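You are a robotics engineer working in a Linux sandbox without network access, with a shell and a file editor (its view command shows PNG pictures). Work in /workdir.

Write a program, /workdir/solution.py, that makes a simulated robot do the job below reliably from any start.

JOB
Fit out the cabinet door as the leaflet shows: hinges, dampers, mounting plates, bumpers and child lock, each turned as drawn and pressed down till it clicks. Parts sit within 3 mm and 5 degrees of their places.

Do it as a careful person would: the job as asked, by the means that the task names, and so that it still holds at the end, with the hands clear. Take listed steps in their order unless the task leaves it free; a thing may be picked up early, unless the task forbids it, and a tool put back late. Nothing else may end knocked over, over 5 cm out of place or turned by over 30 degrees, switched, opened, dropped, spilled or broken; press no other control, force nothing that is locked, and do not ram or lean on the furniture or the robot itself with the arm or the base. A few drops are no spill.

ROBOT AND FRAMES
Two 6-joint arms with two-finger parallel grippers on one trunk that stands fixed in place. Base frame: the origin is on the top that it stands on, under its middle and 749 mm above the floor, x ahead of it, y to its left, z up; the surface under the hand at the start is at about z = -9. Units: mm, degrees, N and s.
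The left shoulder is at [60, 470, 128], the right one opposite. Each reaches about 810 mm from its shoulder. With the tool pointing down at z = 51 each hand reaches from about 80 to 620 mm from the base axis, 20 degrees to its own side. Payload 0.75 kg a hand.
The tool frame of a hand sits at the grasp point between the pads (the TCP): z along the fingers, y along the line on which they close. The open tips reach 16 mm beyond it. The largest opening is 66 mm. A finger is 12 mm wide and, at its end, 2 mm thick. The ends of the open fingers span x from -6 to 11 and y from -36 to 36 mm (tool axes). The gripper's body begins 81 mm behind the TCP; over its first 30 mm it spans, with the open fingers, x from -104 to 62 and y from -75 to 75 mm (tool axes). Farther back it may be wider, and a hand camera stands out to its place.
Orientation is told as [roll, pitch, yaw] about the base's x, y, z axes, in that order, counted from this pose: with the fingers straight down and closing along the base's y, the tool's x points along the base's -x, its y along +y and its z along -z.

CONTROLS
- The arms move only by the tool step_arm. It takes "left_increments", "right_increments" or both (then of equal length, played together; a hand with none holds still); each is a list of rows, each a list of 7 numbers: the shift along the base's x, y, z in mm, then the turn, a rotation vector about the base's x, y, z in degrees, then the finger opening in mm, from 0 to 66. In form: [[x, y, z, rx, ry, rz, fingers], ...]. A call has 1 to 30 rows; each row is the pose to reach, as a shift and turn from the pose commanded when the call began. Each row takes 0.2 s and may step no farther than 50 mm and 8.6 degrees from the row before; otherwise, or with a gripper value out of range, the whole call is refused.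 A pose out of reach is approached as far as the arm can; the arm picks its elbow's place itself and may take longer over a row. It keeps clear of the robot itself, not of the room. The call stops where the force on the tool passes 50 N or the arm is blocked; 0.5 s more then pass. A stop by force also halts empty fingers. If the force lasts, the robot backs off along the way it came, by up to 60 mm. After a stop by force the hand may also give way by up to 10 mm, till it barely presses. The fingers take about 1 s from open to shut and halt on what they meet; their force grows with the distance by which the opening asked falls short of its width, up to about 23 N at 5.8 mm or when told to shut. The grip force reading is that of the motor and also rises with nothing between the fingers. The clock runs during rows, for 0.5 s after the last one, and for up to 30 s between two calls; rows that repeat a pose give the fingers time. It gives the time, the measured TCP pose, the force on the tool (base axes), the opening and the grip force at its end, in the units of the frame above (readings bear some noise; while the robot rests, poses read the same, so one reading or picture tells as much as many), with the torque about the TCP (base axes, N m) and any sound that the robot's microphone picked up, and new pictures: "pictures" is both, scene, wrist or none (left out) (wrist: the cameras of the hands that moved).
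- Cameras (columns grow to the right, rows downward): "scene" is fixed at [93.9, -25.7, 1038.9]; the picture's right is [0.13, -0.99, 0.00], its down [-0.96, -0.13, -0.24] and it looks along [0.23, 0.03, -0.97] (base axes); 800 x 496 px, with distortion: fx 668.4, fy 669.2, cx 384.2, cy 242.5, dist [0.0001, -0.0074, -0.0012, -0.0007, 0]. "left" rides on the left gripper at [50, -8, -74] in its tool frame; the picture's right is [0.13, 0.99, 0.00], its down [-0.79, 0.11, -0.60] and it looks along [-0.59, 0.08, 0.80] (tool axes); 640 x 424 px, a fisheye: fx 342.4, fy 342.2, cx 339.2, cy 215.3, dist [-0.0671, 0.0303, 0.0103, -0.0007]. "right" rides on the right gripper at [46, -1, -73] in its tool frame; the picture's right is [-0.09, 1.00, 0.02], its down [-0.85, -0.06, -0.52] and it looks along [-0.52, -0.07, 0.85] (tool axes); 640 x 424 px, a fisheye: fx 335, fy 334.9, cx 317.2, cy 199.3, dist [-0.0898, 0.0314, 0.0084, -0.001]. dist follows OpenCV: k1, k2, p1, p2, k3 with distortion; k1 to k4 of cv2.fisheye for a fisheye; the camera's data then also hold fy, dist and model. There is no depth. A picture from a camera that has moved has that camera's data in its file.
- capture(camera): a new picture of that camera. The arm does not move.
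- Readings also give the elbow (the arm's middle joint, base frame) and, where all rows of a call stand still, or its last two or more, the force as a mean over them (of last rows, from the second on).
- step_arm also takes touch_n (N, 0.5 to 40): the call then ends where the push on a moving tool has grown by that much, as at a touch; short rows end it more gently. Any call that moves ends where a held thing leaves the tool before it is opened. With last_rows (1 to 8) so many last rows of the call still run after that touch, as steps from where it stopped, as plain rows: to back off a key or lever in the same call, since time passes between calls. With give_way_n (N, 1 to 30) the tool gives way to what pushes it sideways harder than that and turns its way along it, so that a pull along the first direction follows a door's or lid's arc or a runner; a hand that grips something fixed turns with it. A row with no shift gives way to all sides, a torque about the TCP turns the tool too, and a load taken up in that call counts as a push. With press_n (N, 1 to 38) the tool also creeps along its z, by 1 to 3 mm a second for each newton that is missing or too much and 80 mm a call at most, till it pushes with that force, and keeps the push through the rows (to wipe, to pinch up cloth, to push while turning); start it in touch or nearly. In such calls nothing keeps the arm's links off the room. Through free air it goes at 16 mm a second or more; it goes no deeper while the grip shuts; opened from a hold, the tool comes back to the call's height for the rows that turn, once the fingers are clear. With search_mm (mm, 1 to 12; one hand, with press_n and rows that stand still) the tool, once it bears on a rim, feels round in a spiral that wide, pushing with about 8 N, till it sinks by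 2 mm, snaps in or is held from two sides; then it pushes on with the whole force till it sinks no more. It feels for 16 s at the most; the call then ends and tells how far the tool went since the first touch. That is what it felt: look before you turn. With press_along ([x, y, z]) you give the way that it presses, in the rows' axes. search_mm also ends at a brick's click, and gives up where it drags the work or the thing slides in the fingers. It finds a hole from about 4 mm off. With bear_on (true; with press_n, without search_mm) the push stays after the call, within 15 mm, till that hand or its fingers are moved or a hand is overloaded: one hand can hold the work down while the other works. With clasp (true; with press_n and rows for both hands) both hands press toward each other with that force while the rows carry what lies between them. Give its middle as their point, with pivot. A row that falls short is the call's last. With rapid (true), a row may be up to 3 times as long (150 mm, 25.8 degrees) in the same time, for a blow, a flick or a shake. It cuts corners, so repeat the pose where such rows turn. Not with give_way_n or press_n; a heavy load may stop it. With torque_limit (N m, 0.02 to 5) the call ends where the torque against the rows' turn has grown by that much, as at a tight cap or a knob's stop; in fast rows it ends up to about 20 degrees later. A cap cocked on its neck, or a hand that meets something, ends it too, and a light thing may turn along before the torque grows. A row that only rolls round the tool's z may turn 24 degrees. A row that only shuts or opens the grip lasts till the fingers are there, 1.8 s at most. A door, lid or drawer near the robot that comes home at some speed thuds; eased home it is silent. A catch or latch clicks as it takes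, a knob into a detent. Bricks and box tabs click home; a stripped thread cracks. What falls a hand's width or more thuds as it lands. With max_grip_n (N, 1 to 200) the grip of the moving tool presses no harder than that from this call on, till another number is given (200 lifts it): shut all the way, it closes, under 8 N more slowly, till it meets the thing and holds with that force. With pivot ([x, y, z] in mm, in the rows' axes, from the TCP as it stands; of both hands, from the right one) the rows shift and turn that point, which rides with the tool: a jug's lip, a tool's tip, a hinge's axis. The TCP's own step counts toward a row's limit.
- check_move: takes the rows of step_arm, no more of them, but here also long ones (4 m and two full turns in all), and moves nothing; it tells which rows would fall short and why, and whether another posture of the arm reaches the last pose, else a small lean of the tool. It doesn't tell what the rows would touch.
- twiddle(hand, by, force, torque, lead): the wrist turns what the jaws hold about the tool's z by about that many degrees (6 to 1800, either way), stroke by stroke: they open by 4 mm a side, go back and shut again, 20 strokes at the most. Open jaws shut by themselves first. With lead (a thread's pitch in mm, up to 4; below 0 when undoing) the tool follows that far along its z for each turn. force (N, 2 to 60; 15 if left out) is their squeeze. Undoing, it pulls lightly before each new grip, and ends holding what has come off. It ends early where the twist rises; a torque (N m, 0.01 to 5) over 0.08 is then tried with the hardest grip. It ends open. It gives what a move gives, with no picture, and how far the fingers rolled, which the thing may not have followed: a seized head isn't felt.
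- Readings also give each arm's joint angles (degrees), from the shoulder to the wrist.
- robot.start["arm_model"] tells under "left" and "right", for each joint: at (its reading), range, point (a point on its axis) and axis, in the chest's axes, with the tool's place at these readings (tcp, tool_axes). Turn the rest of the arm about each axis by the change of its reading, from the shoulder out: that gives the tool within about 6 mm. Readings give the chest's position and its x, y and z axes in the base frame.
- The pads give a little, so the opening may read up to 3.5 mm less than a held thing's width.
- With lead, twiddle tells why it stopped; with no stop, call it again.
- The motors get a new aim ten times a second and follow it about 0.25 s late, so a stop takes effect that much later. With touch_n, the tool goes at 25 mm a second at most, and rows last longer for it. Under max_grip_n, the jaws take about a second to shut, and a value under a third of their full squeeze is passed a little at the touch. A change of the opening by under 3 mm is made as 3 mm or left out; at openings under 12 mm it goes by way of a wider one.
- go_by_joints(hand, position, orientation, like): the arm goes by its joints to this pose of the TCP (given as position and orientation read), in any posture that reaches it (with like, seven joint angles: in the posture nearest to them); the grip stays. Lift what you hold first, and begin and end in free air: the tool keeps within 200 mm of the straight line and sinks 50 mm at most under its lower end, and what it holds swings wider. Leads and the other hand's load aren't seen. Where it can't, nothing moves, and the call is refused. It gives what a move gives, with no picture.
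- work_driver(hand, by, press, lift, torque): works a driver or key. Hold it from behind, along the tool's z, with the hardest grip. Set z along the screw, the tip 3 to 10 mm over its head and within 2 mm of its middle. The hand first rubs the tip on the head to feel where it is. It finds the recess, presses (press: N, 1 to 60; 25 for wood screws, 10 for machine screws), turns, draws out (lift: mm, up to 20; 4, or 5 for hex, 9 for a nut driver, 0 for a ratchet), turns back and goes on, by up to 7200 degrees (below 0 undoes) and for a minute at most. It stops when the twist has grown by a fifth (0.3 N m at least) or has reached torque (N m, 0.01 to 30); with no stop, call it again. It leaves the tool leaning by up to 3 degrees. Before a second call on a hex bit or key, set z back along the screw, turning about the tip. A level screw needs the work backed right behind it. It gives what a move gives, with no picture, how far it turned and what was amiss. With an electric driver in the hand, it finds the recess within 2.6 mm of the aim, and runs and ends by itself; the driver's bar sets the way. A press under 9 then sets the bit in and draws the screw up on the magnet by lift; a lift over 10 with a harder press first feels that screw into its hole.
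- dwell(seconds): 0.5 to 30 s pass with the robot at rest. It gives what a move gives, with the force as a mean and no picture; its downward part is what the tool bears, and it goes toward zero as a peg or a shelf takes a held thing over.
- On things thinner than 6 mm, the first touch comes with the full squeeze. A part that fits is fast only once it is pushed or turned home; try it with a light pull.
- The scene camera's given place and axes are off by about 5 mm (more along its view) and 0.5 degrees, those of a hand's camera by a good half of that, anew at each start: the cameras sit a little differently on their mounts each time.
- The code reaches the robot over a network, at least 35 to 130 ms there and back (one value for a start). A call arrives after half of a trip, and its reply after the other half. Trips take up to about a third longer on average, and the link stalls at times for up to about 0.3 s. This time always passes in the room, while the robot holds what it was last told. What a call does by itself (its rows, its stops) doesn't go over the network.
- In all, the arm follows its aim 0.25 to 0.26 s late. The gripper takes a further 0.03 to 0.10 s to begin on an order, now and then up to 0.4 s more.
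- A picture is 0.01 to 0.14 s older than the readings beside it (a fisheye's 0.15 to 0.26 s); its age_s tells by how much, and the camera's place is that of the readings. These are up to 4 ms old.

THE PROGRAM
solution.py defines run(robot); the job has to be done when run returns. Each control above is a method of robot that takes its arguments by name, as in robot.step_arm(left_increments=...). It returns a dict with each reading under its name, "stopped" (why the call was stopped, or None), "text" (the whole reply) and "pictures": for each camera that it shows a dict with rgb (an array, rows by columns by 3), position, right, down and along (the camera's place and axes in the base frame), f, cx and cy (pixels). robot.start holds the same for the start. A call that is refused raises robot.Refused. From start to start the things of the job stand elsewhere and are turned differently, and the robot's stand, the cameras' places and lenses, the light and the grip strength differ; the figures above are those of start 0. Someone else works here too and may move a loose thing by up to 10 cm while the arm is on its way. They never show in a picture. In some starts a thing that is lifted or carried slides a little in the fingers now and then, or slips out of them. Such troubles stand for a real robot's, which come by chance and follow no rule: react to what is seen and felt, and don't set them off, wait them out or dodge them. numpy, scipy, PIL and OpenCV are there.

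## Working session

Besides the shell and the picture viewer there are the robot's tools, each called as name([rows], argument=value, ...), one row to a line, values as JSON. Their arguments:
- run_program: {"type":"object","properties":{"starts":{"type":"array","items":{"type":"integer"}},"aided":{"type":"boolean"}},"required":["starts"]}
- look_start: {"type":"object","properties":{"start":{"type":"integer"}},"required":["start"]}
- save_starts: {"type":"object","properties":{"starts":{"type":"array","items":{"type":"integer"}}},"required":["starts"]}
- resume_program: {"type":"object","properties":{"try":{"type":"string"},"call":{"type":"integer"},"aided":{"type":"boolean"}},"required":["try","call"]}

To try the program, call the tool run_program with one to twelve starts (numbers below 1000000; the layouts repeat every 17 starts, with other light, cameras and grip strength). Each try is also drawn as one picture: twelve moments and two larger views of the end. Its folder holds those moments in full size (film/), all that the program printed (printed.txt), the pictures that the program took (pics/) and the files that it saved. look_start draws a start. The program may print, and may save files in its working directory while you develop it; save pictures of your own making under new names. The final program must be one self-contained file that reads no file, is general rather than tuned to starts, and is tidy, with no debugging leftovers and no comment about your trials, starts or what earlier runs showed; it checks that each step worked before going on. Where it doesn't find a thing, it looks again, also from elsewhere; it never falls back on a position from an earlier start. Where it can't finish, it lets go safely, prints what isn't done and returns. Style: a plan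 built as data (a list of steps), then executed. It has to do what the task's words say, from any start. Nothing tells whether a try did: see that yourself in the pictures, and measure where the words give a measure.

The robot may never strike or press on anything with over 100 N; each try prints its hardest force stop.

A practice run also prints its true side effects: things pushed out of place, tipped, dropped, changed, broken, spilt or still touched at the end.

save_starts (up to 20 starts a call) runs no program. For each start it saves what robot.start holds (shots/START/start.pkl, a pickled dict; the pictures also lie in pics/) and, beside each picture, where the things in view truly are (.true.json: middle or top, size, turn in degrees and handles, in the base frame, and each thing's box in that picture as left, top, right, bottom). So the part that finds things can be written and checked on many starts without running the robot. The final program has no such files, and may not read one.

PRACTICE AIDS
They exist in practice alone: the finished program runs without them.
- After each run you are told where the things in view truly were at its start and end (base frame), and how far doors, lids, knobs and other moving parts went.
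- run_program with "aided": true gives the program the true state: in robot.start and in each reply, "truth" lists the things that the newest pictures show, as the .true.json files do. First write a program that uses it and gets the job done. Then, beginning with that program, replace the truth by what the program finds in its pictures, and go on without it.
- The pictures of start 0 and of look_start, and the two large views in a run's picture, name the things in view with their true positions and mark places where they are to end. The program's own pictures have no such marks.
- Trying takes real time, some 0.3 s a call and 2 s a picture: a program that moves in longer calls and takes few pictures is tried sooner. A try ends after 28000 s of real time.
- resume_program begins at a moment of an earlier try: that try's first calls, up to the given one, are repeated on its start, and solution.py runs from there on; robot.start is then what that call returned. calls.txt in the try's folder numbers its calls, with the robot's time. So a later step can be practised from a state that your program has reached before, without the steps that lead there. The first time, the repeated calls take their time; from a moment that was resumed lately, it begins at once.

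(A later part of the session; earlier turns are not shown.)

```bash
cd /workdir && cat src/10_geometry.py src/20_solids.py src/30_models.py
```

```text
import collections
import contextlib
import copy
import functools
import itertools
from dataclasses import dataclass, field, replace
from typing import Callable

import cv2
import numpy as np
from scipy.spatial import ConvexHull
from scipy.spatial.transform import Rotation

# ---------------------------------------------------------------- geometry

X, Y, Z = np.eye(3)
LEVEL = X + Y


def unit(v):
    return v / np.maximum(np.linalg.norm(v, axis=-1, keepdims=True), 1e-12)


def turn(axis, degrees):
    """Rotation matrix about an axis."""
    return cv2.Rodrigues(np.asarray(axis, float) * np.radians(degrees))[0]


def rotvec(rotation):
    """Rotation vector, in radians."""
    return Rotation.from_matrix(rotation).as_rotvec()


def angle(a, b):
    """Degrees between two directions."""
    return np.degrees(np.arccos(np.clip(unit(a) @ unit(b), -1, 1)))


def pose(rotation=None, position=(0, 0, 0)):
    result = np.eye(4)
    if rotation is not None:
        result[:3, :3] = rotation
    result[:3, 3] = position
    return result


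def inverse(T):
    return pose(T[:3, :3].T, -T[:3, :3].T @ T[:3, 3])


def apply(T, points):
    return np.asarray(points, float) @ T[:3, :3].T + T[:3, 3]


def shifted(T, offset):
    return pose(T[:3, :3], T[:3, 3] + offset)


def nudged(T, step):
    """T shifted (mm) and turned (radians) along its own axes."""
    return T @ pose(cv2.Rodrigues(np.asarray(step[3:6], float))[0], step[:3])


def offset_of(T, base):
    """The step that nudges base into T."""
    relative = inverse(base) @ T
    return np.r_[relative[:3, 3], rotvec(relative[:3, :3])]


def apart(A, B):
    """Millimetres and degrees between two poses."""
    step = offset_of(A, B)
    return np.linalg.norm(step[:3]), np.degrees(np.linalg.norm(step[3:]))


def heading(T):
    return np.degrees(np.arctan2(T[1, 0], T[0, 0]))


def stiffness(mm, degrees, frame=np.eye(4)):
    """Information matrix of a pose that is known to so many mm and degrees at a frame that rides on it."""
    weights = 1 / np.r_[np.ones(3) * mm, np.radians(np.ones(3) * degrees)] ** 2
    axes = frame[:3, :3].T
    carry = np.block([[axes, np.cross(frame[:3, 3], axes)], [np.zeros((3, 3)), axes]])
    return carry.T @ np.diag(weights) @ carry


# ---------------------------------------------------------------- solids

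class Solid:
    """A convex piece of a thing; bevel is the radius of its edges."""

    def __init__(self, points, material, bevel=0.0):
        hull = ConvexHull(np.asarray(points, float))
        self.points = hull.points[hull.vertices]
        self.planes = np.unique(hull.equations.round(5), axis=0)
        self.material, self.bevel = material, bevel
        self.centre = (self.points.min(0) + self.points.max(0)) / 2
        self.radius = np.linalg.norm(self.points - self.centre, axis=1).max()

    def scaled(self, scale):
        other = copy.copy(self)
        other.points, other.planes = self.points * scale, self.planes * (1, 1, 1, scale)
        other.centre, other.radius = self.centre * scale, self.radius * scale
        return other

    def distance(self, points):
        """Lower bound of the distance to the solid, negative inside."""
        return (points @ self.planes[:, :3].T + self.planes[:, 3]).max(-1)

    def cast(self, eye, rays, margin=0.0):
        """How far each unit ray runs from the eye till it meets the solid, grown by margin."""
        depths = np.full(len(rays), np.inf)
        way = self.centre - eye
        near = np.flatnonzero(way @ way - (rays @ way) ** 2 < (self.radius + 2 * abs(margin)) ** 2)
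        if len(near):
            rate = self.planes[:, :3] @ rays[near].T
            crossing = (margin - self.planes[:, :3] @ eye - self.planes[:, 3])[:, None] / np.where(rate == 0, 1e-9, rate)
            enter, leave = np.where(rate < 0, crossing, 0).max(0), np.where(rate < 0, np.inf, crossing).min(0)
            depths[near] = np.where(leave > enter, enter, np.inf)
        return depths

    def edges(self):
        """Ends and adjoining face normals of each edge."""
        hull = ConvexHull(self.points)
        for face, neighbours in enumerate(hull.neighbors):
            for corner, other in enumerate(neighbours):
                first, second = hull.equations[[face, other], :3]
                if other > face and first @ second < 0.9999:
                    yield (*hull.points[np.delete(hull.simplices[face], corner)], first, second)


def box(x, y, z, material, bevel=0.0, chamfer=0.0):
    low, high = np.array([sorted(x), sorted(y), sorted(z)], float).T
    insets = chamfer * (1 - np.eye(3))
    corners = [c for inset in insets for c in itertools.product(*zip(low + inset, high - inset))]
    return Solid(np.unique(corners, axis=0), material, bevel)


def circle(centre, radius, normal=Z, count=32):
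    a = np.linspace(0, 2 * np.pi, count, endpoint=False)[:, None]
    return np.asarray(centre, float) + radius * (np.cos(a) * X + np.sin(a) * np.cross(normal, X))


def rectangle(x, y, z):
    return np.array([(x[0], y[0], z), (x[1], y[0], z), (x[1], y[1], z), (x[0], y[1], z)], float)


def rod(start, end, radius, material, bevel=0.0, chamfer=0.0):
    """A cylinder, chamfered at its end."""
    start, end = np.array(start, float), np.array(end, float)
    axis = unit(end - start)
    count = 32 if radius > 6 else 16
    rings = [(start, radius), (end - chamfer * axis, radius), (end, radius - chamfer)]
    points = np.vstack([circle(centre, r, axis, count) for centre, r in rings])
    return Solid(np.unique(points.round(6), axis=0), material, bevel)


class Shape:
    """Convex solids and flat marks (outline, normal, material), sampled along their edges."""

    def __init__(self, solids, marks=(), spacing=1.0):
        self.solids = solids
        self.marks = [Solid(np.vstack([loop - 11.5 * (material == "hole") * normal, loop + 0.05 * normal]), material)
                      for loop, normal, material in marks]
        self.corners = np.vstack([s.points for s in self.solids])
        self.centre = (self.corners.min(0) + self.corners.max(0)) / 2
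        self.half = self.corners.max(0) - self.centre
        self.radius = np.linalg.norm(self.corners - self.centre, axis=1).max()
        samples = [self._exposed(solid, spacing) for solid in self.solids]
        for loop, normal, _ in marks:
            sides = [(a, b, normal, normal) for a, b in zip(loop, np.roll(loop, -1, axis=0))]
            samples.append(self._sample(sides, spacing, 0.0))
        table = np.vstack(samples)
        self.points, self.tangents, self.first, self.second = (table[:, i:i + 3] for i in (0, 3, 6, 9))
        self.lengths, self.bevels = table[:, 12], table[:, 13]
        bend = (self.first * self.second).sum(1)
        self.flat = bend > 0.99999
        self.sharp = self.flat | (bend < 0.8)
        sparse = self.points[np.unique((self.points / 3).round(), axis=0, return_index=True)[1]]
        self.cloud = np.c_[sparse, np.zeros(len(sparse))]

    def scaled(self, scale):
        other = copy.copy(self)
        for name in ("corners", "centre", "half", "radius", "points", "lengths", "bevels", "cloud"):
            setattr(other, name, getattr(self, name) * scale)
        other.solids = [solid.scaled(scale) for solid in self.solids]
        other.marks = [mark.scaled(scale) for mark in self.marks]
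        return other

    @staticmethod
    def _sample(edges, spacing, bevel):
        rows = []
        for a, b, first, second in edges:
            length = np.linalg.norm(b - a)
            count = max(1, round(length / spacing))
            points = a + (np.arange(count)[:, None] + 0.5) / count * (b - a)
            common = np.r_[(b - a) / length, first, second, length / count, bevel]
            rows.append(np.c_[points, np.tile(common, (count, 1))])
        return np.vstack(rows)

    def _exposed(self, solid, spacing):
        """Edge samples of a solid, without those that are buried or run flush into another."""
        table = self._sample(solid.edges(), spacing, solid.bevel)
        points, first, second = table[:, :3], table[:, 6:9], table[:, 9:12]

        def buried(probes):
            inside = [other.distance(probes) < 0 for other in self.solids if other is not solid]
            return np.any(inside + [np.zeros(len(probes), bool)], axis=0)

        outer, one, two = (buried(points + 0.15 * unit(way)) for way in (first + second, first - second, second - first))
        crease = outer & (one != two)
        table[crease, 13] = 0
        return table[crease | ~(outer | one | two)]

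    @property
    def holes(self):
        return [mark for mark in self.marks if mark.material == "hole"]

    def distance(self, points):
        result = np.min([solid.distance(points) for solid in self.solids], axis=0)
        close = np.flatnonzero(result < 3)
        for hole in self.holes if len(close) else ():
            walls = hole.planes[hole.planes[:, 2] < 0.5]
            result[close] = np.maximum(result[close], -(points[close] @ walls[:, :3].T + walls[:, 3]).max(1))
        return result

    def hides(self, points, eye, margin):
        """Whether the shape, grown by margin, lies between each point and the eye."""
        ranges = np.linalg.norm(points - eye, axis=1)
        rays, way = (points - eye) / ranges[:, None], self.centre - eye
        if not (way @ way - (rays @ way) ** 2 < self.radius ** 2).any():
            return np.zeros(len(points), bool)
        depths = np.min([solid.cast(eye, rays, margin) for solid in self.solids], axis=0)
        hidden = depths < ranges
        for hole in self.holes if hidden.any() else ():
            inside = hidden & (np.linalg.norm(points - hole.centre, axis=1) < hole.radius)
            inside[inside] = hole.distance(points[inside]) < 1
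            hidden[inside] = hole.cast(eye, rays[inside], margin) > depths[inside]
        return hidden

    def cast(self, eye, rays):
        """The depth and the material that each ray meets."""
        pieces = self.solids + self.marks
        depths = np.array([piece.cast(eye, rays) for piece in pieces])
        return depths.min(0), np.array([piece.material for piece in pieces])[depths.argmin(0)]

    def outline(self, eye):
        """Indices and places of the edge samples seen from eye, and which of them are contours."""
        sight = unit(eye - self.points)
        first, second = (sight * self.first).sum(1), (sight * self.second).sum(1)
        contour = (first > 0) != (second > 0)
        index = np.flatnonzero(contour | (self.sharp & (np.minimum(first, second) > 0.12)))
        index = index[~self.hides(self.points[index] + 0.4 * sight[index], eye, -0.04)]
        first, second = self.first[index], self.second[index]
        middle = (first + second) / (1 + (first * second).sum(1, keepdims=True))
        across = unit(np.cross(self.tangents[index], sight[index]))
        across *= np.sign((across * middle).sum(1, keepdims=True))
        outward = np.where(contour[index, None], across, unit(middle))
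        return index, self.points[index] + self.bevels[index, None] * (outward - middle), contour[index]


# ---------------------------------------------------------------- the things, in mm at nominal size

DOOR_TOP, BOARD_TOP = 21.0, 24.0
CUP_BORES = [(-90.0, 92.5), (90.0, 92.5)]
BUMPER_BORES = [(-132.0, -98.0), (132.0, -98.0)]
LOCK_BORE = (0.0, -85.0)


def bores(holes, height):
    return [(circle((x, y, height), r, count=32 if r > 6 else 16), Z, "hole") for x, y, r in holes]


def hinge_holes(x, y):
    return [(x, y, 17.3), (x - 22.5, y - 9.5, 3.7), (x + 22.5, y - 9.5, 3.7)]


def lock_holes(x, y):
    return [(x - 16, y, 4.8), (x + 16, y, 2.7)]


def door_model():
    """Origin on the table under its middle; the hinges sit along +y."""
    solids = [box((-150, 150), (-115, 115), (2, 16), "white")]
    for side in (-1, 1):
        solids += [box((-150, 150), (side * 58, side * 115), (16, DOOR_TOP), "white"),
                   box((side * 93.1, side * 150), (-58, 58), (16, DOOR_TOP), "white")]
    holes = lock_holes(*LOCK_BORE) + [(x, y, 2.4) for x, y in BUMPER_BORES]
    holes += [hole for centre in CUP_BORES for hole in hinge_holes(*centre)]
    return solids, bores(holes, DOOR_TOP) + [(rectangle((-35, 35), (-14, 10), 16), Z, "blue")]


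def board_model(side):
    """A board with places for the parts; the left one is the right one's mirror image, without the lock's."""
    solids = [box((-90, 90), (-110, 110), (2, BOARD_TOP), "wood"),
              box((side * 33, side * 51), (-12.3, 2.5), (BOARD_TOP, 36), "wood")]
    holes = [(side * -50, -5, 8.8), (side * -50, -75, 3.2), *hinge_holes(0, 65)] + lock_holes(40, -75) * (side > 0)
    return solids, bores(holes, BOARD_TOP) + [(rectangle((side * 36, side * 48), (-9.3, -0.5), 36), Z, "hole")]


def hinge_model():
    """Origin under the flange, on the cup's axis; the arm's channel faces +y."""
    wing = [circle((x, y, z), 7, count=16) for x in (-24, 24) for y in (-11.9, -6.9) for z in (0, 2)]
    solids = [rod((0, 0, 0), (0, 0, -11), 17.2, "steel", chamfer=1.2),
              rod((0, 0, 0), (0, 0, 2), 18.3, "steel"),
              Solid(np.vstack(wing), "steel"),
              box((-6.8, 6.8), (3.2, 13.2), (2, 10.8), "grey"),
              box((-8.9, 8.9), (3.0, 16.6), (10.8, 64.6), "steel", 0.8),
              box((-8.9, 8.9), (16.6, 22.3), (17, 21.7), "steel", 0.5)]
    marks = [(rectangle((-6.4, 6.4), (-14.3, -3.5), 2), Z, "hole")]
    marks += [(circle((0, 3, z), 3.2, -Y, 16), -Y, "steel") for z in (34.7, 53.1)]
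    for side in (-1, 1):
        solids += [rod((side * 22.5, -9.5, 0), (side * 22.5, -9.5, -10.2), 3.7, "steel", chamfer=0.8),
                   box((side * 6.1, side * 8.9), (16.6, 22.3), (21.7, 66), "steel", 0.5)]
        marks.append((circle((side * 22.5, -9.5, 2.5), 3.7, Z, 16), Z, "steel"))
    return solids, marks


def damper_model():
    """Origin under the middle of the body; the plunger points along +y."""
    solids = [box((-11.9, 11.9), (-8.95, 8.95), (0, 19.2), "grey", chamfer=2.5),
              box((-6, 6), (-2.9, 6.9), (-7.4, 0), "grey", 0.6),
              rod((0, 8.95, 13.4), (0, 12.5, 13.4), 3.9, "orange", 0.5)]
    return solids, [(rectangle((-4.1, 4.1), (0.85, 8.15), 19.3), Z, "orange")]


def plate_model():
    """Origin under the stem; the dowels point along +y."""
    solids = [box((-5.35, 5.35), (-3.7, 3.7), (0, 52), "steel", 0.7),
              box((-24.8, 24.8), (3.7, 6.3), (22.2, 42.2), "steel", 0.7)]
    solids += [rod((x, 6.3, 32.2), (x, 16.6, 32.2), 4, "white", chamfer=0.8) for x in (-16, 16)]
    return solids, []


def bumper_model():
    """Origin under the head."""
    return [rod((0, 0, 0), (0, 0, 9), 6.9, "brown", chamfer=0.8),
            rod((0, 0, 0), (0, 0, -8), 2.45, "brown", chamfer=0.9)], []


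def lock_model():
    """Origin under the middle of the body; the hook points along -y."""
    hook = [(x, y, z) for x in (-7.8, 7.8) for y, z in ((1.9, 30), (-10.7, 30), (-2.1, 40), (1.9, 40))]
    return [box((-23, 23), (-13, 13), (0, 16), "white", chamfer=2.6),
            rod((-16, 0, 0), (-16, 0, -10), 4.7, "white", chamfer=0.9),
            rod((16, 0, 0), (16, 0, -10), 2.7, "white", chamfer=0.9),
            box((-7.8, 7.8), (-2.1, 1.9), (16, 30), "red"), Solid(hook, "red")], []


ROBOT_COLUMNS = [(0, 0, 115, 60), (0, 0, 900, 25), (60, 470, 170, 78), (60, -470, 170, 78), (60, 470, 9, 98), (60, -470, 9, 98)]
TIP = np.array([3.4, 0.2, 15.85])       # the middle between the fingertips, in the tool frame
FINGER_SECTIONS = [(15.85, -1.57, 8.42, -0.05, 1.7), (-42, -22.4, 19.8, 5.76, 27.5),
                   (-51, -26, 28, 6.6, 31.5), (-66, -28, 30, 8, 34)]


def finger_pair(gap, sections):
    """A stretch of both fingers in the tool frame; a section is z, two x and two distances from the opening."""
    return [Solid([(x, 0.2 + side * (gap / 2 + y), z) for z, x0, x1, y0, y1 in sections
                   for x in (x0, x1) for y in (y0, y1)], "black") for side in (-1, 1)]


def fingers(gap):
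    return finger_pair(gap, FINGER_SECTIONS[:2])


def finger_roots(gap):
    return finger_pair(gap, FINGER_SECTIONS[1:])


@functools.cache
def hand_cloud(gap):
    """Points all over the hand in the tool frame, each with the radius that it stands for."""
    rows = []
    for z in (15.85, 13, 10, 7, 4, 0, -4, -8, -13, -18, -24, -30, -36, -42, -51, -58, -66):
        x0, x1, y0, y1 = (np.interp(z, *np.array(FINGER_SECTIONS)[::-1, [0, i]].T) for i in range(1, 5))
        rows += [(x, 0.2 + side * (gap / 2 + y), z, max(0, -z / 20))
                 for side in (-1, 1) for x in np.linspace(x0, x1, 5) for y in (y0, y1)]
    blocks = [((-30, 24), (-70, 70), (-86, -106)), ((50, 62), (-14, 14), (-78, -100)),
              ((-102, -40), (-16, 16), (-99, -135)), ((-30, 30), (-30, 30), (-120, -230)),
              ((-24, 24), (gap / 2 + 10, gap / 2 + 34), (-74, -74)), ((-24, 24), (-gap / 2 - 10, -gap / 2 - 34), (-74, -74))]
    for block in blocks:
        axes = [np.linspace(a, b, 1 + int(np.ceil(abs(b - a) / 18))) for a, b in block]
        rows += [(*p, 11) for p in itertools.product(*axes) if any(v in ends for v, ends in zip(p, block))]
    return np.array(rows)


SEATS = {
    "hinge": [(x, y, DOOR_TOP) for x, y in CUP_BORES],
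    "damper": [(x, y - 10.9, DOOR_TOP + 2) for x, y in CUP_BORES],
    "plate": [(x, y + 20.6, DOOR_TOP + 21.7) for x, y in CUP_BORES],
    "bumper": [(x, y, DOOR_TOP) for x, y in BUMPER_BORES],
    "lock": [(*LOCK_BORE, DOOR_TOP)],
}
HOLDERS = {
    ("left board", "plate"): [pose(turn(Z, yaw), (-42, -4.9, BOARD_TOP)) for yaw in (0, 180)],
    ("right board", "plate"): [pose(turn(Z, yaw), (42, -4.9, BOARD_TOP)) for yaw in (0, 180)],
    ("right board", "lock"): [pose(None, (40, -75, BOARD_TOP))],
}
COUNTS = {"hinge": 2, "plate": 2, "lock": 1, "damper": 2, "bumper": 2}
BOARDS = ("left board", "right board")
MODELS = {"door": door_model, "left board": lambda: board_model(-1), "right board": lambda: board_model(1),
          "hinge": hinge_model, "damper": damper_model, "plate": plate_model, "bumper": bumper_model, "lock": lock_model}


@functools.cache
def nominal_shape(kind):
    return Shape(*MODELS[kind](), spacing={"hinge": 1.5, "plate": 1.5, "lock": 1.5, "damper": 1, "bumper": 1}.get(kind, 3))
```

```bash
cd /workdir && cat src/40_vision.py src/50_kinematics.py
```

```text
# ---------------------------------------------------------------- pictures

class View:
    """A fisheye picture with the camera's pose; screens are (shape, pose, margin) that block the sight."""

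    def __init__(self, picture, side, joints, gap):
        self.side, self.joints, self.gap = side, joints, gap
        self.tool, self.camera, self.screens = np.eye(4), np.eye(4), []
        self.rgb = np.asarray(picture["rgb"])
        self.focal = np.array([picture["f"], picture["fy"]])
        self.middle = np.array([picture["cx"], picture["cy"]])
        self.distortion = np.r_[np.asarray(picture["dist"], float)[3::-1], 1]
        self.smooth = cv2.GaussianBlur(self.rgb.astype(np.float32), (0, 0), 0.7)
        self.grain = 0.3 + 1.5 * np.median(abs(self.rgb - self.smooth))
        self.field = self._lit_field()

    def _lit_field(self):
        """The pixels inside the lens's image circle."""
        _, labels = cv2.connectedComponents((self.smooth.max(2) < 12).astype(np.uint8))
        corners = labels[[0, 0, -1, -1], [0, -1, 0, -1]]
        dark = np.isin(labels, corners[corners > 0]).astype(np.uint8)
        return cv2.dilate(dark, np.ones((21, 21), np.uint8)) == 0

    def varied(self, **changes):
        other = copy.copy(self)
        vars(other).update(changes)
        return other

    @property
    def eye(self):
        return self.camera[:3, 3]

    def project(self, points):
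        local = (points - self.eye) @ self.camera[:3, :3]
        radius = np.maximum(np.hypot(local[..., 0], local[..., 1]), 1e-9)
        theta = np.minimum(np.arctan2(radius, local[..., 2]), 1.6)
        bent = theta * np.polyval(self.distortion, theta ** 2)
        return self.middle + self.focal * local[..., :2] * (bent / radius)[..., None]

    def rays(self, pixels):
        flat = (np.asarray(pixels, float) - self.middle) / self.focal
        bent = theta = np.maximum(np.linalg.norm(flat, axis=-1, keepdims=True), 1e-9)
        for _ in range(8):
            theta = bent / np.polyval(self.distortion, theta ** 2)
        return np.concatenate([flat / bent * np.sin(theta), np.cos(theta)], -1) @ self.camera[:3, :3].T

    def on_plane(self, pixels, height):
        rays = self.rays(pixels)
        return self.eye + rays * (height - self.eye[2]) / np.minimum(rays[..., 2:], -1e-3)

    def sees(self, points, border=4):
        """Which points lie in the picture and behind no screen."""
        pixels = self.project(points).round().astype(int)
        size = np.array(self.field.shape[::-1])
        seen = ((pixels >= border) & (pixels < size - border)).all(1)
        seen[seen] = self.field[pixels[seen, 1], pixels[seen, 0]]
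        for shape, T, margin in self.screens:
            back = inverse(T)
            seen[seen] = ~shape.hides(apply(back, points[seen]), apply(back, self.eye), margin)
        return seen

    def colours(self, pixels):
        """Colours at a two-dimensional array of pixel positions."""
        return cv2.remap(self.smooth, pixels.astype(np.float32), None, cv2.INTER_LINEAR,
                         borderMode=cv2.BORDER_REPLICATE)


class Trace:
    """The visible edges of a shape in one view, and the picture's edges beside them."""

    def __init__(self, shape, T, view, reach):
        self.view = view
        index, points, contour = shape.outline(apply(inverse(T), view.eye))
        seen = view.sees(apply(T, points))
        self.index, self.points, self.contour = index[seen], points[seen], contour[seen]
        self.pixels = view.project(apply(T, self.points))
        along = view.project(apply(T, self.points + 0.1 * shape.tangents[self.index])) - self.pixels
        span = np.linalg.norm(along, axis=1) * 10 * shape.lengths[self.index]
        self.weights = np.minimum(span, 6) / 6 * np.where(self.contour | shape.flat[self.index], 1, 0.4)
        self.normals = unit(along)[:, ::-1] * (1, -1)
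        if len(self.points) and reach:
            self._search(unit(along), int(reach))

    def _search(self, along, reach):
        """Finds the strongest edges on each sample's normal that run the way the model's does."""
        steps = np.arange(-reach - 2, reach + 3)
        line = self.pixels[:, None] + steps[:, None] * self.normals[:, None]
        before, centre, after = (self.view.colours(line + side * along[:, None]) for side in (-1.5, 0, 1.5))
        profile = (before + centre + after) / 3
        across = np.linalg.norm(profile[:, 2:] - profile[:, :-2], axis=2) / 2
        lengthwise = np.linalg.norm(after - before, axis=2)[:, 2:-2] / 3
        left, peak, right = across[:, :-2], across[:, 1:-1], across[:, 2:]
        floor = 0.025 * profile[:, 2:-2].mean(2) + 0.8 * self.view.grain
        strength = peak ** 2 / (peak ** 2 + floor ** 2 + 4 * lengthwise ** 2) * ((peak >= left) & (peak > right))
        place = steps[2:-2] + np.clip(0.5 * (right - left) / np.maximum(2 * peak - left - right, 1e-6), -0.5, 0.5)
        best = np.argsort(-strength, axis=1)[:, :4]
        self.strengths = np.take_along_axis(strength, best, 1)
        self.places = np.take_along_axis(place, best, 1)

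    def moved(self, T):
        """Pixels by which each sample has moved along its normal at another pose."""
        return ((self.view.project(apply(T, self.points)) - self.pixels) * self.normals).sum(1)

    def match(self, moved, width):
        """Distance to each sample's best edge, and how well that edge agrees (0 to 1)."""
        errors = self.places - moved[:, None]
        merits = self.strengths / (1 + (errors / width) ** 2) ** 2
        rows, best = np.arange(len(errors)), merits.argmax(1)
        return errors[rows, best], merits[rows, best]

    def jacobian(self, T):
        """Motion of the samples for a nudge of the pose."""
        places = apply(T, self.points)
        slope = np.stack([((self.view.project(places + 0.05 * axis) - self.pixels) * self.normals).sum(1) / 0.05
                          for axis in T[:3, :3].T], 1)
        return np.c_[slope, np.cross(self.points, slope)]


@dataclass
class Fit:
    pose: np.ndarray
    score: float = 0.0        # share of the visible edges that the pictures confirm
    support: float = 0.0      # amount of confirmed edge
    merit: float = 0.0        # the same, beyond what chance would give
    evidence: float = 0.0     # the same again, with faint edges counting as much as strong ones
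    information: np.ndarray = field(default_factory=lambda: np.zeros((6, 6)))


def fit_shape(shape, T, views, prior, reaches=(10, 6, 3, 2), anchor=None):
    """Moves a shape until its edges lie on those of the pictures; prior ties it to anchor."""
    anchor = T if anchor is None else anchor
    for reach in reaches:
        traces = [t for t in (Trace(shape, T, view, reach) for view in views) if len(t.points)]
        if not traces:
            return Fit(T)
        slopes = np.vstack([trace.jacobian(T) for trace in traces])
        weights = np.concatenate([trace.weights for trace in traces])
        for width in np.maximum(reach * np.array([1.0, 0.8, 0.6, 0.5]), 1.5):
            errors, merits = np.hstack([trace.match(trace.moved(T), width) for trace in traces])
            weighted = slopes.T * (weights * merits / (0.4 * width) ** 2)
            information = weighted @ slopes
            T = nudged(T, np.linalg.solve(information + prior, weighted @ errors - prior @ offset_of(T, anchor)))
    merits = np.concatenate([trace.match(trace.moved(T), 2.0)[1] for trace in traces])
    support, evidence = weights @ merits, weights @ np.minimum(2 * merits - 0.5, 0.5)
    return Fit(T, support / (weights.sum() + 1), support, support - 0.35 * weights.sum(), evidence, information)


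def swung(shape, T, view, span=40):
    """The pose, swung about the camera by up to span pixels to where its edges agree best."""
    trace = Trace(shape, T, view, 1.4 * span)
    if not len(trace.points):
        return T
    shifts = np.array(list(itertools.product(range(-span, span + 1, 3), repeat=2)))
    best = max(shifts, key=lambda shift: trace.weights @ trace.match(trace.normals @ shift, 4.0)[1])
    middle = trace.pixels.mean(0)
    rotation = cv2.Rodrigues(np.cross(view.rays(middle), view.rays(middle + best)))[0]
    return pose(rotation, view.eye - rotation @ view.eye) @ T


# ---------------------------------------------------------------- arm model and its calibration

SIDES = {"left": -1.0, "right": 1.0}
TOOL_DOWN = np.diag([-1.0, 1.0, -1.0])


def read_tool(reply, side):
    rotation = Rotation.from_euler("xyz", reply[side + "_orientation"], degrees=True).as_matrix()
    return pose(rotation @ TOOL_DOWN, reply[side + "_position"])


class Linkage:
    """The six joints of one arm (degrees), with the elbow up and the wrist bent downward."""

    UPPER, FORE, HAND, SPAN, CRANK = 305.9, 300.0, 199.8, 600.2, 11.3
    LOW = np.array([-100, -45, 27, -125, 14, -168.0])
    HIGH = np.array([89, 66, 166, 125, 119, 168.0])
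    FOOT_TOP, FOOT_BERTHS = -66.0, [((0, 0, 200), 152), ((-30, 0, 93), 202)]

    def __init__(self, side):
        self.sign = SIDES[side]
        self.shoulder = np.array([60, -470 * self.sign, 128.0])

    def chain(self, q):
        """The tool's pose, and a point and the direction of each joint's axis."""
        waist = turn(Z, self.sign * q[0])
        elbow = self.shoulder + waist @ turn(Y, q[1] + self.CRANK)[:, 2] * self.UPPER
        forearm = waist @ turn(Y, q[1] + q[2]) @ turn(Z, self.sign * q[3])
        wrist = elbow + forearm[:, 2] * self.FORE
        hand = forearm @ turn(Y, q[4]) @ turn(Z, self.sign * q[5])
        points = [self.shoulder, self.shoulder, elbow, wrist, wrist, wrist]
        axes = [self.sign * Z, waist[:, 1], waist[:, 1], self.sign * forearm[:, 2], forearm[:, 1], self.sign * hand[:, 2]]
        return pose(hand, wrist + hand[:, 2] * self.HAND), np.array(points), np.array(axes)

    def tool(self, q):
        return self.chain(q)[0]

    def jacobian(self, q, point=(0, 0, 0)):
        """Millimetres and degrees that a point of the tool moves for a degree of each joint."""
        T, points, axes = self.chain(q)
        return np.c_[np.radians(np.cross(axes, apply(T, point) - points)), axes].T

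    def joints(self, T, longest=UPPER + FORE - 1e-6):
        """The posture for a pose of the tool, or for each of a stack of poses."""
        x, y, z = (T[..., :3, 3] - T[..., :3, 2] * self.HAND - self.shoulder).T
        reach = np.clip(np.sqrt(x * x + y * y + z * z), 50, longest)
        bend = np.arccos((reach ** 2 - self.UPPER ** 2 - self.FORE ** 2) / (2 * self.UPPER * self.FORE))
        lift = np.arccos((reach ** 2 + self.UPPER ** 2 - self.FORE ** 2) / (2 * self.UPPER * reach))
        waist, upper = np.arctan2(y, x), np.arctan2(np.hypot(x, y), z) - lift
        hand = Rotation.from_euler("ZY", np.stack([waist, upper + bend], -1)).inv().as_matrix() @ T[..., :3, :3]
        roll, spin = np.arctan2(hand[..., 1, 2], hand[..., 0, 2]), np.arctan2(hand[..., 2, 1], -hand[..., 2, 0])
        pitch = np.arccos(np.clip(hand[..., 2, 2], -1, 1))
        angles = np.stack([self.sign * waist, upper, bend, self.sign * roll, pitch, self.sign * spin], -1)
        return np.degrees(angles) + [0, -self.CRANK, self.CRANK, 0, 0, 0]

    def margin(self, q):
        """Degrees left to the nearest limit, or till a point of the hand comes too near the arm's own foot."""
        upper, fore = (Rotation.from_euler("Y", q[..., 1:2] + bend, degrees=True) for bend in (self.CRANK, q[..., 2:3]))
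        hand = fore * Rotation.from_euler("ZYZ", q[..., 3:], degrees=True)
        wrist = upper.apply(self.UPPER * Z) + fore.apply(self.FORE * Z) - self.FOOT_TOP * Z
        rooms = [np.linalg.norm(np.maximum(wrist + hand.apply(point), (-np.inf, -np.inf, 0)), axis=-1) - berth
                 for point, berth in self.FOOT_BERTHS]
        return np.minimum(np.minimum(q - self.LOW, self.HIGH - q).min(-1), np.min(rooms, axis=0) / 3)


@dataclass
class Sighting:
    """A slab's pose in a hand camera, measured at one posture and assumed scale."""
    side: str
    joints: np.ndarray
    slab: str
    relative: np.ndarray
    scale: float
    information: np.ndarray
    linear: tuple = None


class Calibration:
    """Least-squares estimate of the arms' errors, the things' scale and the slabs' places on the table."""

    def __init__(self, start):
        self.blocks, self.sightings = {}, []
        self.values, self.expected, self.spreads = np.zeros((3, 0))
        self.linkages = {side: Linkage(side) for side in SIDES}
        self.brackets = {}      # the cameras' given places in the tool frame
        for side in SIDES:
            picture = start["pictures"][side]
            axes = Rotation.from_matrix(np.array([picture[k] for k in ("right", "down", "along")]).T).as_matrix()
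            self.brackets[side] = inverse(read_tool(start, side)) @ pose(axes, picture["position"])
            self.declare(side + " joints", np.zeros(6), [1.5, 1.5, 1.5, 3, 3, 4])
            self.declare(side + " stand", np.zeros(5), [4, 4, 2, 0.006, 0.006])
            self.declare(side + " mount", np.zeros(6), [0.2, 0.2, 0.4, 0.002, 0.002, 0.001])
        self.mounts = dict(self.brackets)
        self.declare("table", [-5], [15])
        self.declare("scale", [1], [0.06])

    def declare(self, name, expected, spreads):
        self.blocks[name] = np.arange(len(expected)) + len(self.values)
        self.values = np.r_[self.values, expected]
        self.expected = np.r_[self.expected, expected]
        self.spreads = np.r_[self.spreads, spreads]

    def __getitem__(self, name):
        return self.values[self.blocks[name]]

    def stand(self, side):
        shoulder, error = self.linkages[side].shoulder, self[side + " stand"]
        return nudged(pose(None, shoulder), np.r_[error, 0]) @ pose(None, -shoulder)

    def tool(self, side, joints):
        """The tool's true pose at these joint readings."""
        return self.stand(side) @ self.linkages[side].tool(joints + self[side + " joints"])

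    def joints(self, side, T):
        """The joint readings that put the tool truly at T."""
        return self.linkages[side].joints(inverse(self.stand(side)) @ T) - self[side + " joints"]

    def mount(self, side):
        return nudged(np.eye(4), self[side + " mount"]) @ self.mounts[side]

    def slab(self, name):
        x, y, yaw = self[name]
        return pose(turn(Z, yaw), (x, y, self["table"][0]))

    def _error(self, sighting):
        camera = self.tool(sighting.side, sighting.joints) @ self.mount(sighting.side)
        seen = pose(sighting.relative[:3, :3], sighting.relative[:3, 3] * self["scale"][0] / sighting.scale)
        return offset_of(self.slab(sighting.slab), camera @ seen)

    def _linearise(self, sighting):
        names = [sighting.side + end for end in (" joints", " stand", " mount")] + ["table", "scale", sighting.slab]
        index = np.concatenate([self.blocks[name] for name in names])
        error, columns = self._error(sighting), []
        for i in index:
            self.values[i] += 1e-4
            columns.append((self._error(sighting) - error) / 1e-4)
            self.values[i] -= 1e-4
        slopes = np.array(columns).T
        sighting.linear = index, slopes, error - slopes @ self.values[index]

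    def add(self, side, joints, slab, camera, fit, scale):
        noise = np.linalg.inv(stiffness(0.25, 0.08, inverse(fit.pose) @ camera))
        information = fit.information @ np.linalg.inv(np.eye(6) + noise @ fit.information)
        self.sightings.append(Sighting(side, joints, slab, inverse(camera) @ fit.pose, scale, information))
        early = sum(s.side == side for s in self.sightings) <= 12
        for robust in (False, True, True):
            for sighting in self.sightings[0 if early else -1:]:
                self._linearise(sighting)
            self._solve(robust)

    def _solve(self, robust):
        matrix, vector = np.diag(self.spreads ** -2), self.expected * self.spreads ** -2
        for sighting in self.sightings:
            index, slopes, constant = sighting.linear
            error = slopes @ self.values[index] + constant
            weighted = slopes.T @ sighting.information / (1 + robust * (error @ sighting.information @ error) / 20)
            matrix[np.ix_(index, index)] += weighted @ slopes
            vector[index] -= weighted @ constant
        self.values = np.linalg.solve(matrix, vector)
```

```bash
cd /workdir && cat src/60_arm.py src/70_world.py
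```

```text
# ---------------------------------------------------------------- moving an arm

class Trouble(Exception):
    """A step did not go as planned."""


class Arm:
    """One arm, moved by its true pose; its soft joints are led by their sag and friction."""

    GAINS = np.radians([43, 265, 227, 78, 37, 10.4]) * 1000      # N mm per degree

    def __init__(self, robot, side):
        self.robot, self.side, self.calibration = robot, side, None
        self.linkage = Linkage(side)
        self.reply = robot.start
        self.aim = self.goal = read_tool(robot.start, side)
        self.opening = 66.0
        self.load, self.grasp = None, None
        self.halted, self.clicks, self.pops = False, 0, []
        self.ways = np.ones(6)
        self.learnt = {1: np.zeros(6), -1: np.zeros(6)}

    @property
    def joints(self):
        return self.linkage.joints(read_tool(self.reply, self.side))

    @property
    def tool(self):
        return self.pose_at(self.joints)

    @property
    def gap(self):
        return self.reply[self.side + "_finger_gap"]

    @property
    def force(self):
        return np.array(self.reply[self.side + "_wrist_force"])

    def solve(self, T):
        return self.calibration.joints(self.side, T)

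    def pose_at(self, q):
        return self.calibration.tool(self.side, q)

    def raised(self, q, height):
        """The posture with the tool that much higher, drawn in where the arm is too short for it."""
        T = shifted(self.linkage.tool(q), height * Z)
        return np.clip(self.linkage.joints(T, self.linkage.SPAN), self.linkage.LOW, self.linkage.HIGH)

    def anchor(self):
        """Makes the commanded pose known, by commanding one outright just above the present one."""
        self.aim = self.goal = self.linkage.tool(self.raised(self.joints, 12))
        orientation = Rotation.from_matrix(self.aim[:3, :3] @ TOOL_DOWN).as_euler("xyz", degrees=True)
        self.reply = self.robot.go_by_joints(hand=self.side, position=self.aim[:3, 3].tolist(),
                                             orientation=orientation.tolist(),
                                             like=self.reply[self.side + "_joint angles"])
        self.halted = False

    def free(self):
        """Lifts the tool clear after a halt, as nearly as that can be done, and anchors it."""
        self.settle()
        self.aim = read_tool(self.reply, self.side)
        with contextlib.suppress(Trouble):
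            self.follow([self.raised(self.joints, height) for height in (15, 30, 45)], 10)
        self.anchor()

    def halt(self, reason):
        """Gives up a move, after which the commanded pose is no longer known."""
        self.halted = True
        raise Trouble(f"the {self.side} arm stopped: {reason}")

    def check_arrival(self, mm):
        note("m%.0f" % apart(self.goal, read_tool(self.reply, self.side))[0]) if apart(self.goal, read_tool(self.reply, self.side))[0] > 0.6 * mm else 0  #D
        if np.greater(apart(self.goal, read_tool(self.reply, self.side)), (mm, 5)).any():
            self.halt("it does not get where it should")

    def take(self, reply):
        """Takes over a call's readings; counts the clicks of parts going home and notes where one came out."""
        self.reply = reply
        heard = " ".join(line for line in reply["text"].splitlines() if line.startswith("heard"))
        self.clicks += "snap" in heard
        self.pops += [apply(self.tool, TIP)] * ("pop" in heard)

    def settle(self):
        """Lets the arm's swinging die down."""
        for _ in range(5):
            before = self.tool
            self.take(self.robot.dwell(seconds=0.5))
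            if apart(before, self.tool)[0] < 0.6:
                return

    def lead(self, q, ways):
        """Degrees by which each joint's command has to lead it while it moves that way."""
        T, points, axes = self.linkage.chain(q)
        weights = [(1, 8, points[1:3].mean(0)), (2, 10, points[2:4].mean(0)), (4, 8, apply(T, -110 * Z))]
        load = sum((np.arange(6) <= last) * weight * (np.cross(centre - points, -Z) * axes).sum(1) / 1000
                   for last, weight, centre in weights)
        sag = load * [0, 0.145, 0.145, 0.65, 0.55, 0]
        friction = abs(load) * [0, 0.065, 0.05, 0, 0, 0] + [0.24, 0.2, 0.17, 0.06, 0.08, 0.2]
        return ways * friction - sag + np.where(ways > 0, self.learnt[1], self.learnt[-1])

    def send(self, aims):
        """Commands a row for each of these joint aims."""
        for first in range(0, len(aims), 25):
            batch = [self.linkage.tool(q) for q in aims[first:first + 25]]
            rows = [np.r_[T[:3, 3] - self.aim[:3, 3], np.degrees(rotvec(T[:3, :3] @ self.aim[:3, :3].T)),
                          self.opening].tolist() for T in batch]
            try:
                self.take(self.robot.step_arm(**{self.side + "_increments": rows}))
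            except self.robot.Refused as refusal:
                self.halt(refusal)
            self.aim = batch[-1]
            if self.reply["stopped"]:
                self.halt(self.reply["stopped"])

    def between(self, start, end, mm=40, degrees=7):
        """Evenly spaced postures after start, up to end, in steps that a row may take."""
        for count in itertools.count(1):
            steps = np.linspace(start, np.clip(end, self.linkage.LOW - 6, self.linkage.HIGH + 6), count + 1)
            poses = [self.linkage.tool(q) for q in steps]
            if all(np.less(apart(a, b), (mm, degrees)).all() for a, b in zip(poses, poses[1:])):
                return list(steps[1:])

    def follow(self, postures, mm=40, learn=False):
        """Moves through these postures; what it misses the last one by can improve the lead."""
        aims, before = [self.linkage.joints(self.aim)], self.joints
        for q in postures:
            moving = abs(q - before) > 0.03
            self.ways = np.where(moving, np.sign(q - before), self.ways)
            aims += self.between(aims[-1], q + self.lead(q, self.ways), mm)
            before = q
        self.goal = self.linkage.tool(before)
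        self.send(aims[1:] + aims[-1:] * learn)
        self.check_arrival(10 if learn else 30)
        for way, learnt in self.learnt.items():
            learnt += (learn & moving & (self.ways == way)) * 0.4 * np.clip(before - self.joints, -0.4, 0.4)

    def slide(self, T, mm=12):
        """Moves the tool along a straight line."""
        start, step = self.tool, offset_of(T, self.tool)
        count = 1 + int(np.linalg.norm(step[:3]) / mm)
        self.follow([self.solve(nudged(start, step * (i + 1) / count)) for i in range(count)], 25)

    def creep(self, tools):
        """Moves through poses a few millimetres apart, getting more exact with each."""
        for T in tools:
            self.follow([self.solve(T)], 10, learn=True)

    def push(self, T, force=0.0, point=TIP):
        """Comes down to a pose, where a point of the tool is to push down with that force."""
        q = self.solve(T)
        rate = self.solve(shifted(T, -Z)) - q
        self.ways = np.where(abs(rate) > 0.02, np.sign(rate), self.ways)
        strain = np.degrees(-force * self.linkage.jacobian(q, point)[2]) / self.GAINS
        self.send(self.between(self.linkage.joints(self.aim), q + self.lead(q, self.ways) + strain, 3))

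    def grip(self, opening):
        self.opening = float(np.clip(opening, 0, 66))
        self.send([self.linkage.joints(self.aim)] * 3)


# ---------------------------------------------------------------- the work place

@dataclass(eq=False)
class Thing:
    """Something on the table; the pose of an arm's load is in the tool frame."""
    kind: str
    shape: Shape
    pose: np.ndarray
    clicked: bool = False
    presses: int = 0

    @property
    def centre(self):
        return apply(self.pose, self.shape.centre)

    def gaps(self, cloud, far=25.0):
        """Distance to each of these balls, up to far."""
        local, gaps = (cloud[:, :3] - self.pose[:3, 3]) @ self.pose[:3, :3], np.full(len(cloud), far)
        near = (abs(local - self.shape.centre) - self.shape.half).max(1) - cloud[:, 3] < far
        if near.any():
            gaps[near] = np.minimum(self.shape.distance(local[near]) - cloud[near, 3], far)
        return gaps

    def hides(self, points, eye):
        back = inverse(self.pose)
        return self.shape.hides(apply(back, points), apply(back, eye), 0)


@functools.cache
def finger_screen(gap):
    return Shape(fingers(gap) + finger_roots(gap), spacing=30)


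def placed(cloud, T):
    return np.c_[apply(T, cloud[:, :3]), cloud[:, 3]]


class World:
    """What is known of the table, and the ways of looking at it and of moving over it."""

    CRUISE = 122.0
    PARKED = np.array([-5.0, -15, 105, 0, 90, 0])

    def __init__(self, robot):
        self.robot, self.working = robot, None
        self.arms = [Arm(robot, side) for side in SIDES]
        self.forget()

    def forget(self):
        self.calibration = Calibration(self.robot.start)
        for arm in self.arms:
            arm.calibration = self.calibration
        self.slabs, self.parts, self.searched, self.failures = {}, [], [], []
        self.fixtures = [Thing("robot", Shape([rod((x, y, -20), (x, y, top), radius, "black")], spacing=500), np.eye(4))
                         for x, y, top, radius in ROBOT_COLUMNS]
        self.scale, self.shapes, self.stale = 0.0, {}, False
        self.surveys = []       # what each survey has left lacking
        self.refresh()

    @property
    def table(self):
        return self.calibration["table"][0]

    @property
    def door(self):
        return next((slab for slab in self.slabs.values() if slab.kind == "door"), None)

    @property
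    def things(self):
        return [*self.slabs.values(), *self.parts, *self.fixtures]

    def refresh(self):
        """Takes over the calibration's newest scale and places."""
        if abs(self.calibration["scale"][0] - self.scale) > 4e-4:
            self.scale = self.calibration["scale"][0]
            self.shapes = {kind: nominal_shape(kind).scaled(self.scale) for kind in MODELS}
        for name, slab in self.slabs.items():
            slab.shape, slab.pose = self.shapes[slab.kind], self.calibration.slab(name)

    def add_slab(self, kind, T):
        name = f"{kind} {len(self.calibration.blocks)}"
        self.calibration.declare(name, [T[0, 3], T[1, 3], heading(T)], [60, 60, 20])
        self.slabs[name] = Thing(kind, self.shapes[kind], T)
        return name

    def name_of(self, slab):
        return next(name for name in self.slabs if self.slabs[name] is slab)

    def shift(self, slab, T):
        """Gives a slab a new pose, together with the parts on it."""
        for part in self.parts:
            if (abs(apply(inverse(slab.pose), part.centre)) < slab.shape.half + 6)[:2].all():
                part.pose = T @ inverse(slab.pose) @ part.pose
        slab.pose = T

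    @contextlib.contextmanager
    def without(self, part):
        self.parts.remove(part)
        try:
            yield
        finally:
            self.parts.append(part)

    def look(self, arm):
        arm.settle()
        picture = self.robot.capture(camera=arm.side)["pictures"][arm.side]
        view = self.posed(View(picture, arm.side, arm.joints, arm.gap))
        if arm.load:
            view.screens.append((arm.load.shape, view.tool @ arm.load.pose, 1.0))
        return view

    def posed(self, view):
        """The view, with its camera placed by the newest calibration."""
        view.tool = self.calibration.tool(view.side, view.joints)
        view.camera = view.tool @ self.calibration.mount(view.side)
        view.screens = [(finger_screen(round(view.gap)), view.tool, 1.0)]
        return view

    def screened(self, view, *exposed):
        """The view with all the known things but these as screens."""
        things = [thing for thing in self.things if thing not in exposed]
        return view.varied(screens=view.screens + [(thing.shape, thing.pose, 0.3) for thing in things])

    def sight(self, view, name, fit):
        """Feeds a slab's fit to the calibration."""
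        self.calibration.add(view.side, view.joints, name, view.camera, fit, self.scale)
        self.refresh()
        self.posed(view)

    def floor(self, places):
        """The height of the table or slab at each place."""
        heights = np.full(np.shape(places)[:-1], self.table)
        for slab in self.slabs.values():
            local = (np.asarray(places)[..., :2] - slab.pose[:2, 3]) @ slab.pose[:2, :2]
            for solid in slab.shape.solids:
                low, high = solid.points.min(0), solid.points.max(0)
                inside = ((local > low[:2]) & (local < high[:2])).all(-1)
                heights = np.maximum(heights, self.table + high[2] * inside)
        return heights

    def gaps(self, cloud):
        """Distance from each ball of a cloud to the table and to all that stands on it."""
        return np.min([cloud[:, 2] - cloud[:, 3] - self.table] + [thing.gaps(cloud) for thing in self.things], axis=0)

    def clearance(self, cloud):
        return self.gaps(cloud).min()

    def nearest_arm(self, place):
        return min(self.arms, key=lambda arm: np.linalg.norm(arm.linkage.shoulder - place))

    def searches(self, spot):
        """For each search of a spot that was in vain, whether something like a part showed all the same."""
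        return [hint for other, hint in self.searched if np.linalg.norm((spot - other)[:2]) < 14]

    def lacking(self):
        """The kinds of part, largest first, of which one is not accounted for."""
        known = [thing.kind for thing in self.things + [arm.load for arm in self.arms if arm.load]]
        return [kind for kind, count in COUNTS.items() if known.count(kind) < count]

    @staticmethod
    def cloud(arm):
        """The hand with its load, in the tool frame."""
        hand = hand_cloud(round(max(arm.gap, arm.opening)))
        return hand if arm.load is None else np.vstack([hand, placed(arm.load.shape.cloud, arm.load.pose)])

    def aloft(self, arm, q, height):
        """The posture, raised till all of the hand is that high over the table."""
        cloud = self.cloud(arm)
        for _ in range(4):
            lack = self.table + height - (apply(arm.pose_at(q), cloud[:, :3])[:, 2] - cloud[:, 3]).min()
            q = arm.raised(q, lack) if lack > 2 else q
        return q

    def route(self, arm, goal, height, swing, folded):
        """The postures up, across and down to a goal; on the way the arm may swing outward and fold in."""
        ends = [self.aloft(arm, q, height) for q in (arm.joints, goal)]
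        stops = [np.r_[q[0] - swing, q[1:]] for q in ends]
        if folded:
            stops[1:1] = [np.r_[q[0], self.PARKED[1:5], q[5]] for q in stops]
        legs = [(a, b) for a, b in itertools.pairwise([ends[0], *stops, ends[1]]) if (a != b).any()]
        across = ends[:1] + [self.aloft(arm, q, height) for a, b in legs for q in arm.between(a, b, 38, 6.5)]
        up, down = ([arm.raised(low, rise) for rise in np.arange(22, (arm.pose_at(high) - arm.pose_at(low))[2, 3], 22)]
                    for low, high in zip((arm.joints, goal), ends))
        return up, across, down[::-1] + [goal]

    def travel(self, arm, goal):
        """Moves to a posture over the tops of the things, once the other arm is out of the way."""
        if self.working not in (None, arm):
            self.park(self.working)
        self.working, cloud = arm, self.cloud(arm)

        def room(postures):
            return min(self.clearance(placed(cloud, arm.pose_at(q))) for q in postures)

        if apart(arm.tool, arm.pose_at(goal))[0] < 150 and room(arm.between(arm.joints, goal, 12, 5)) >= 22:
            return arm.follow([goal], 30)
        for swing, folded, rise in itertools.product((0, 12), (False, True), (0, 60)):
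            up, across, down = self.route(arm, goal, self.CRUISE + rise, swing, folded)
            if room(across) >= min(12, room([across[0], across[-1]]) - 3) and room(down) > -2:
                return arm.follow(up + across + down, 24 if arm.load else 46)
        raise Trouble(f"the {arm.side} arm has no free way")

    def park(self, arm):
        self.travel(arm, self.PARKED)
        self.working = None
```

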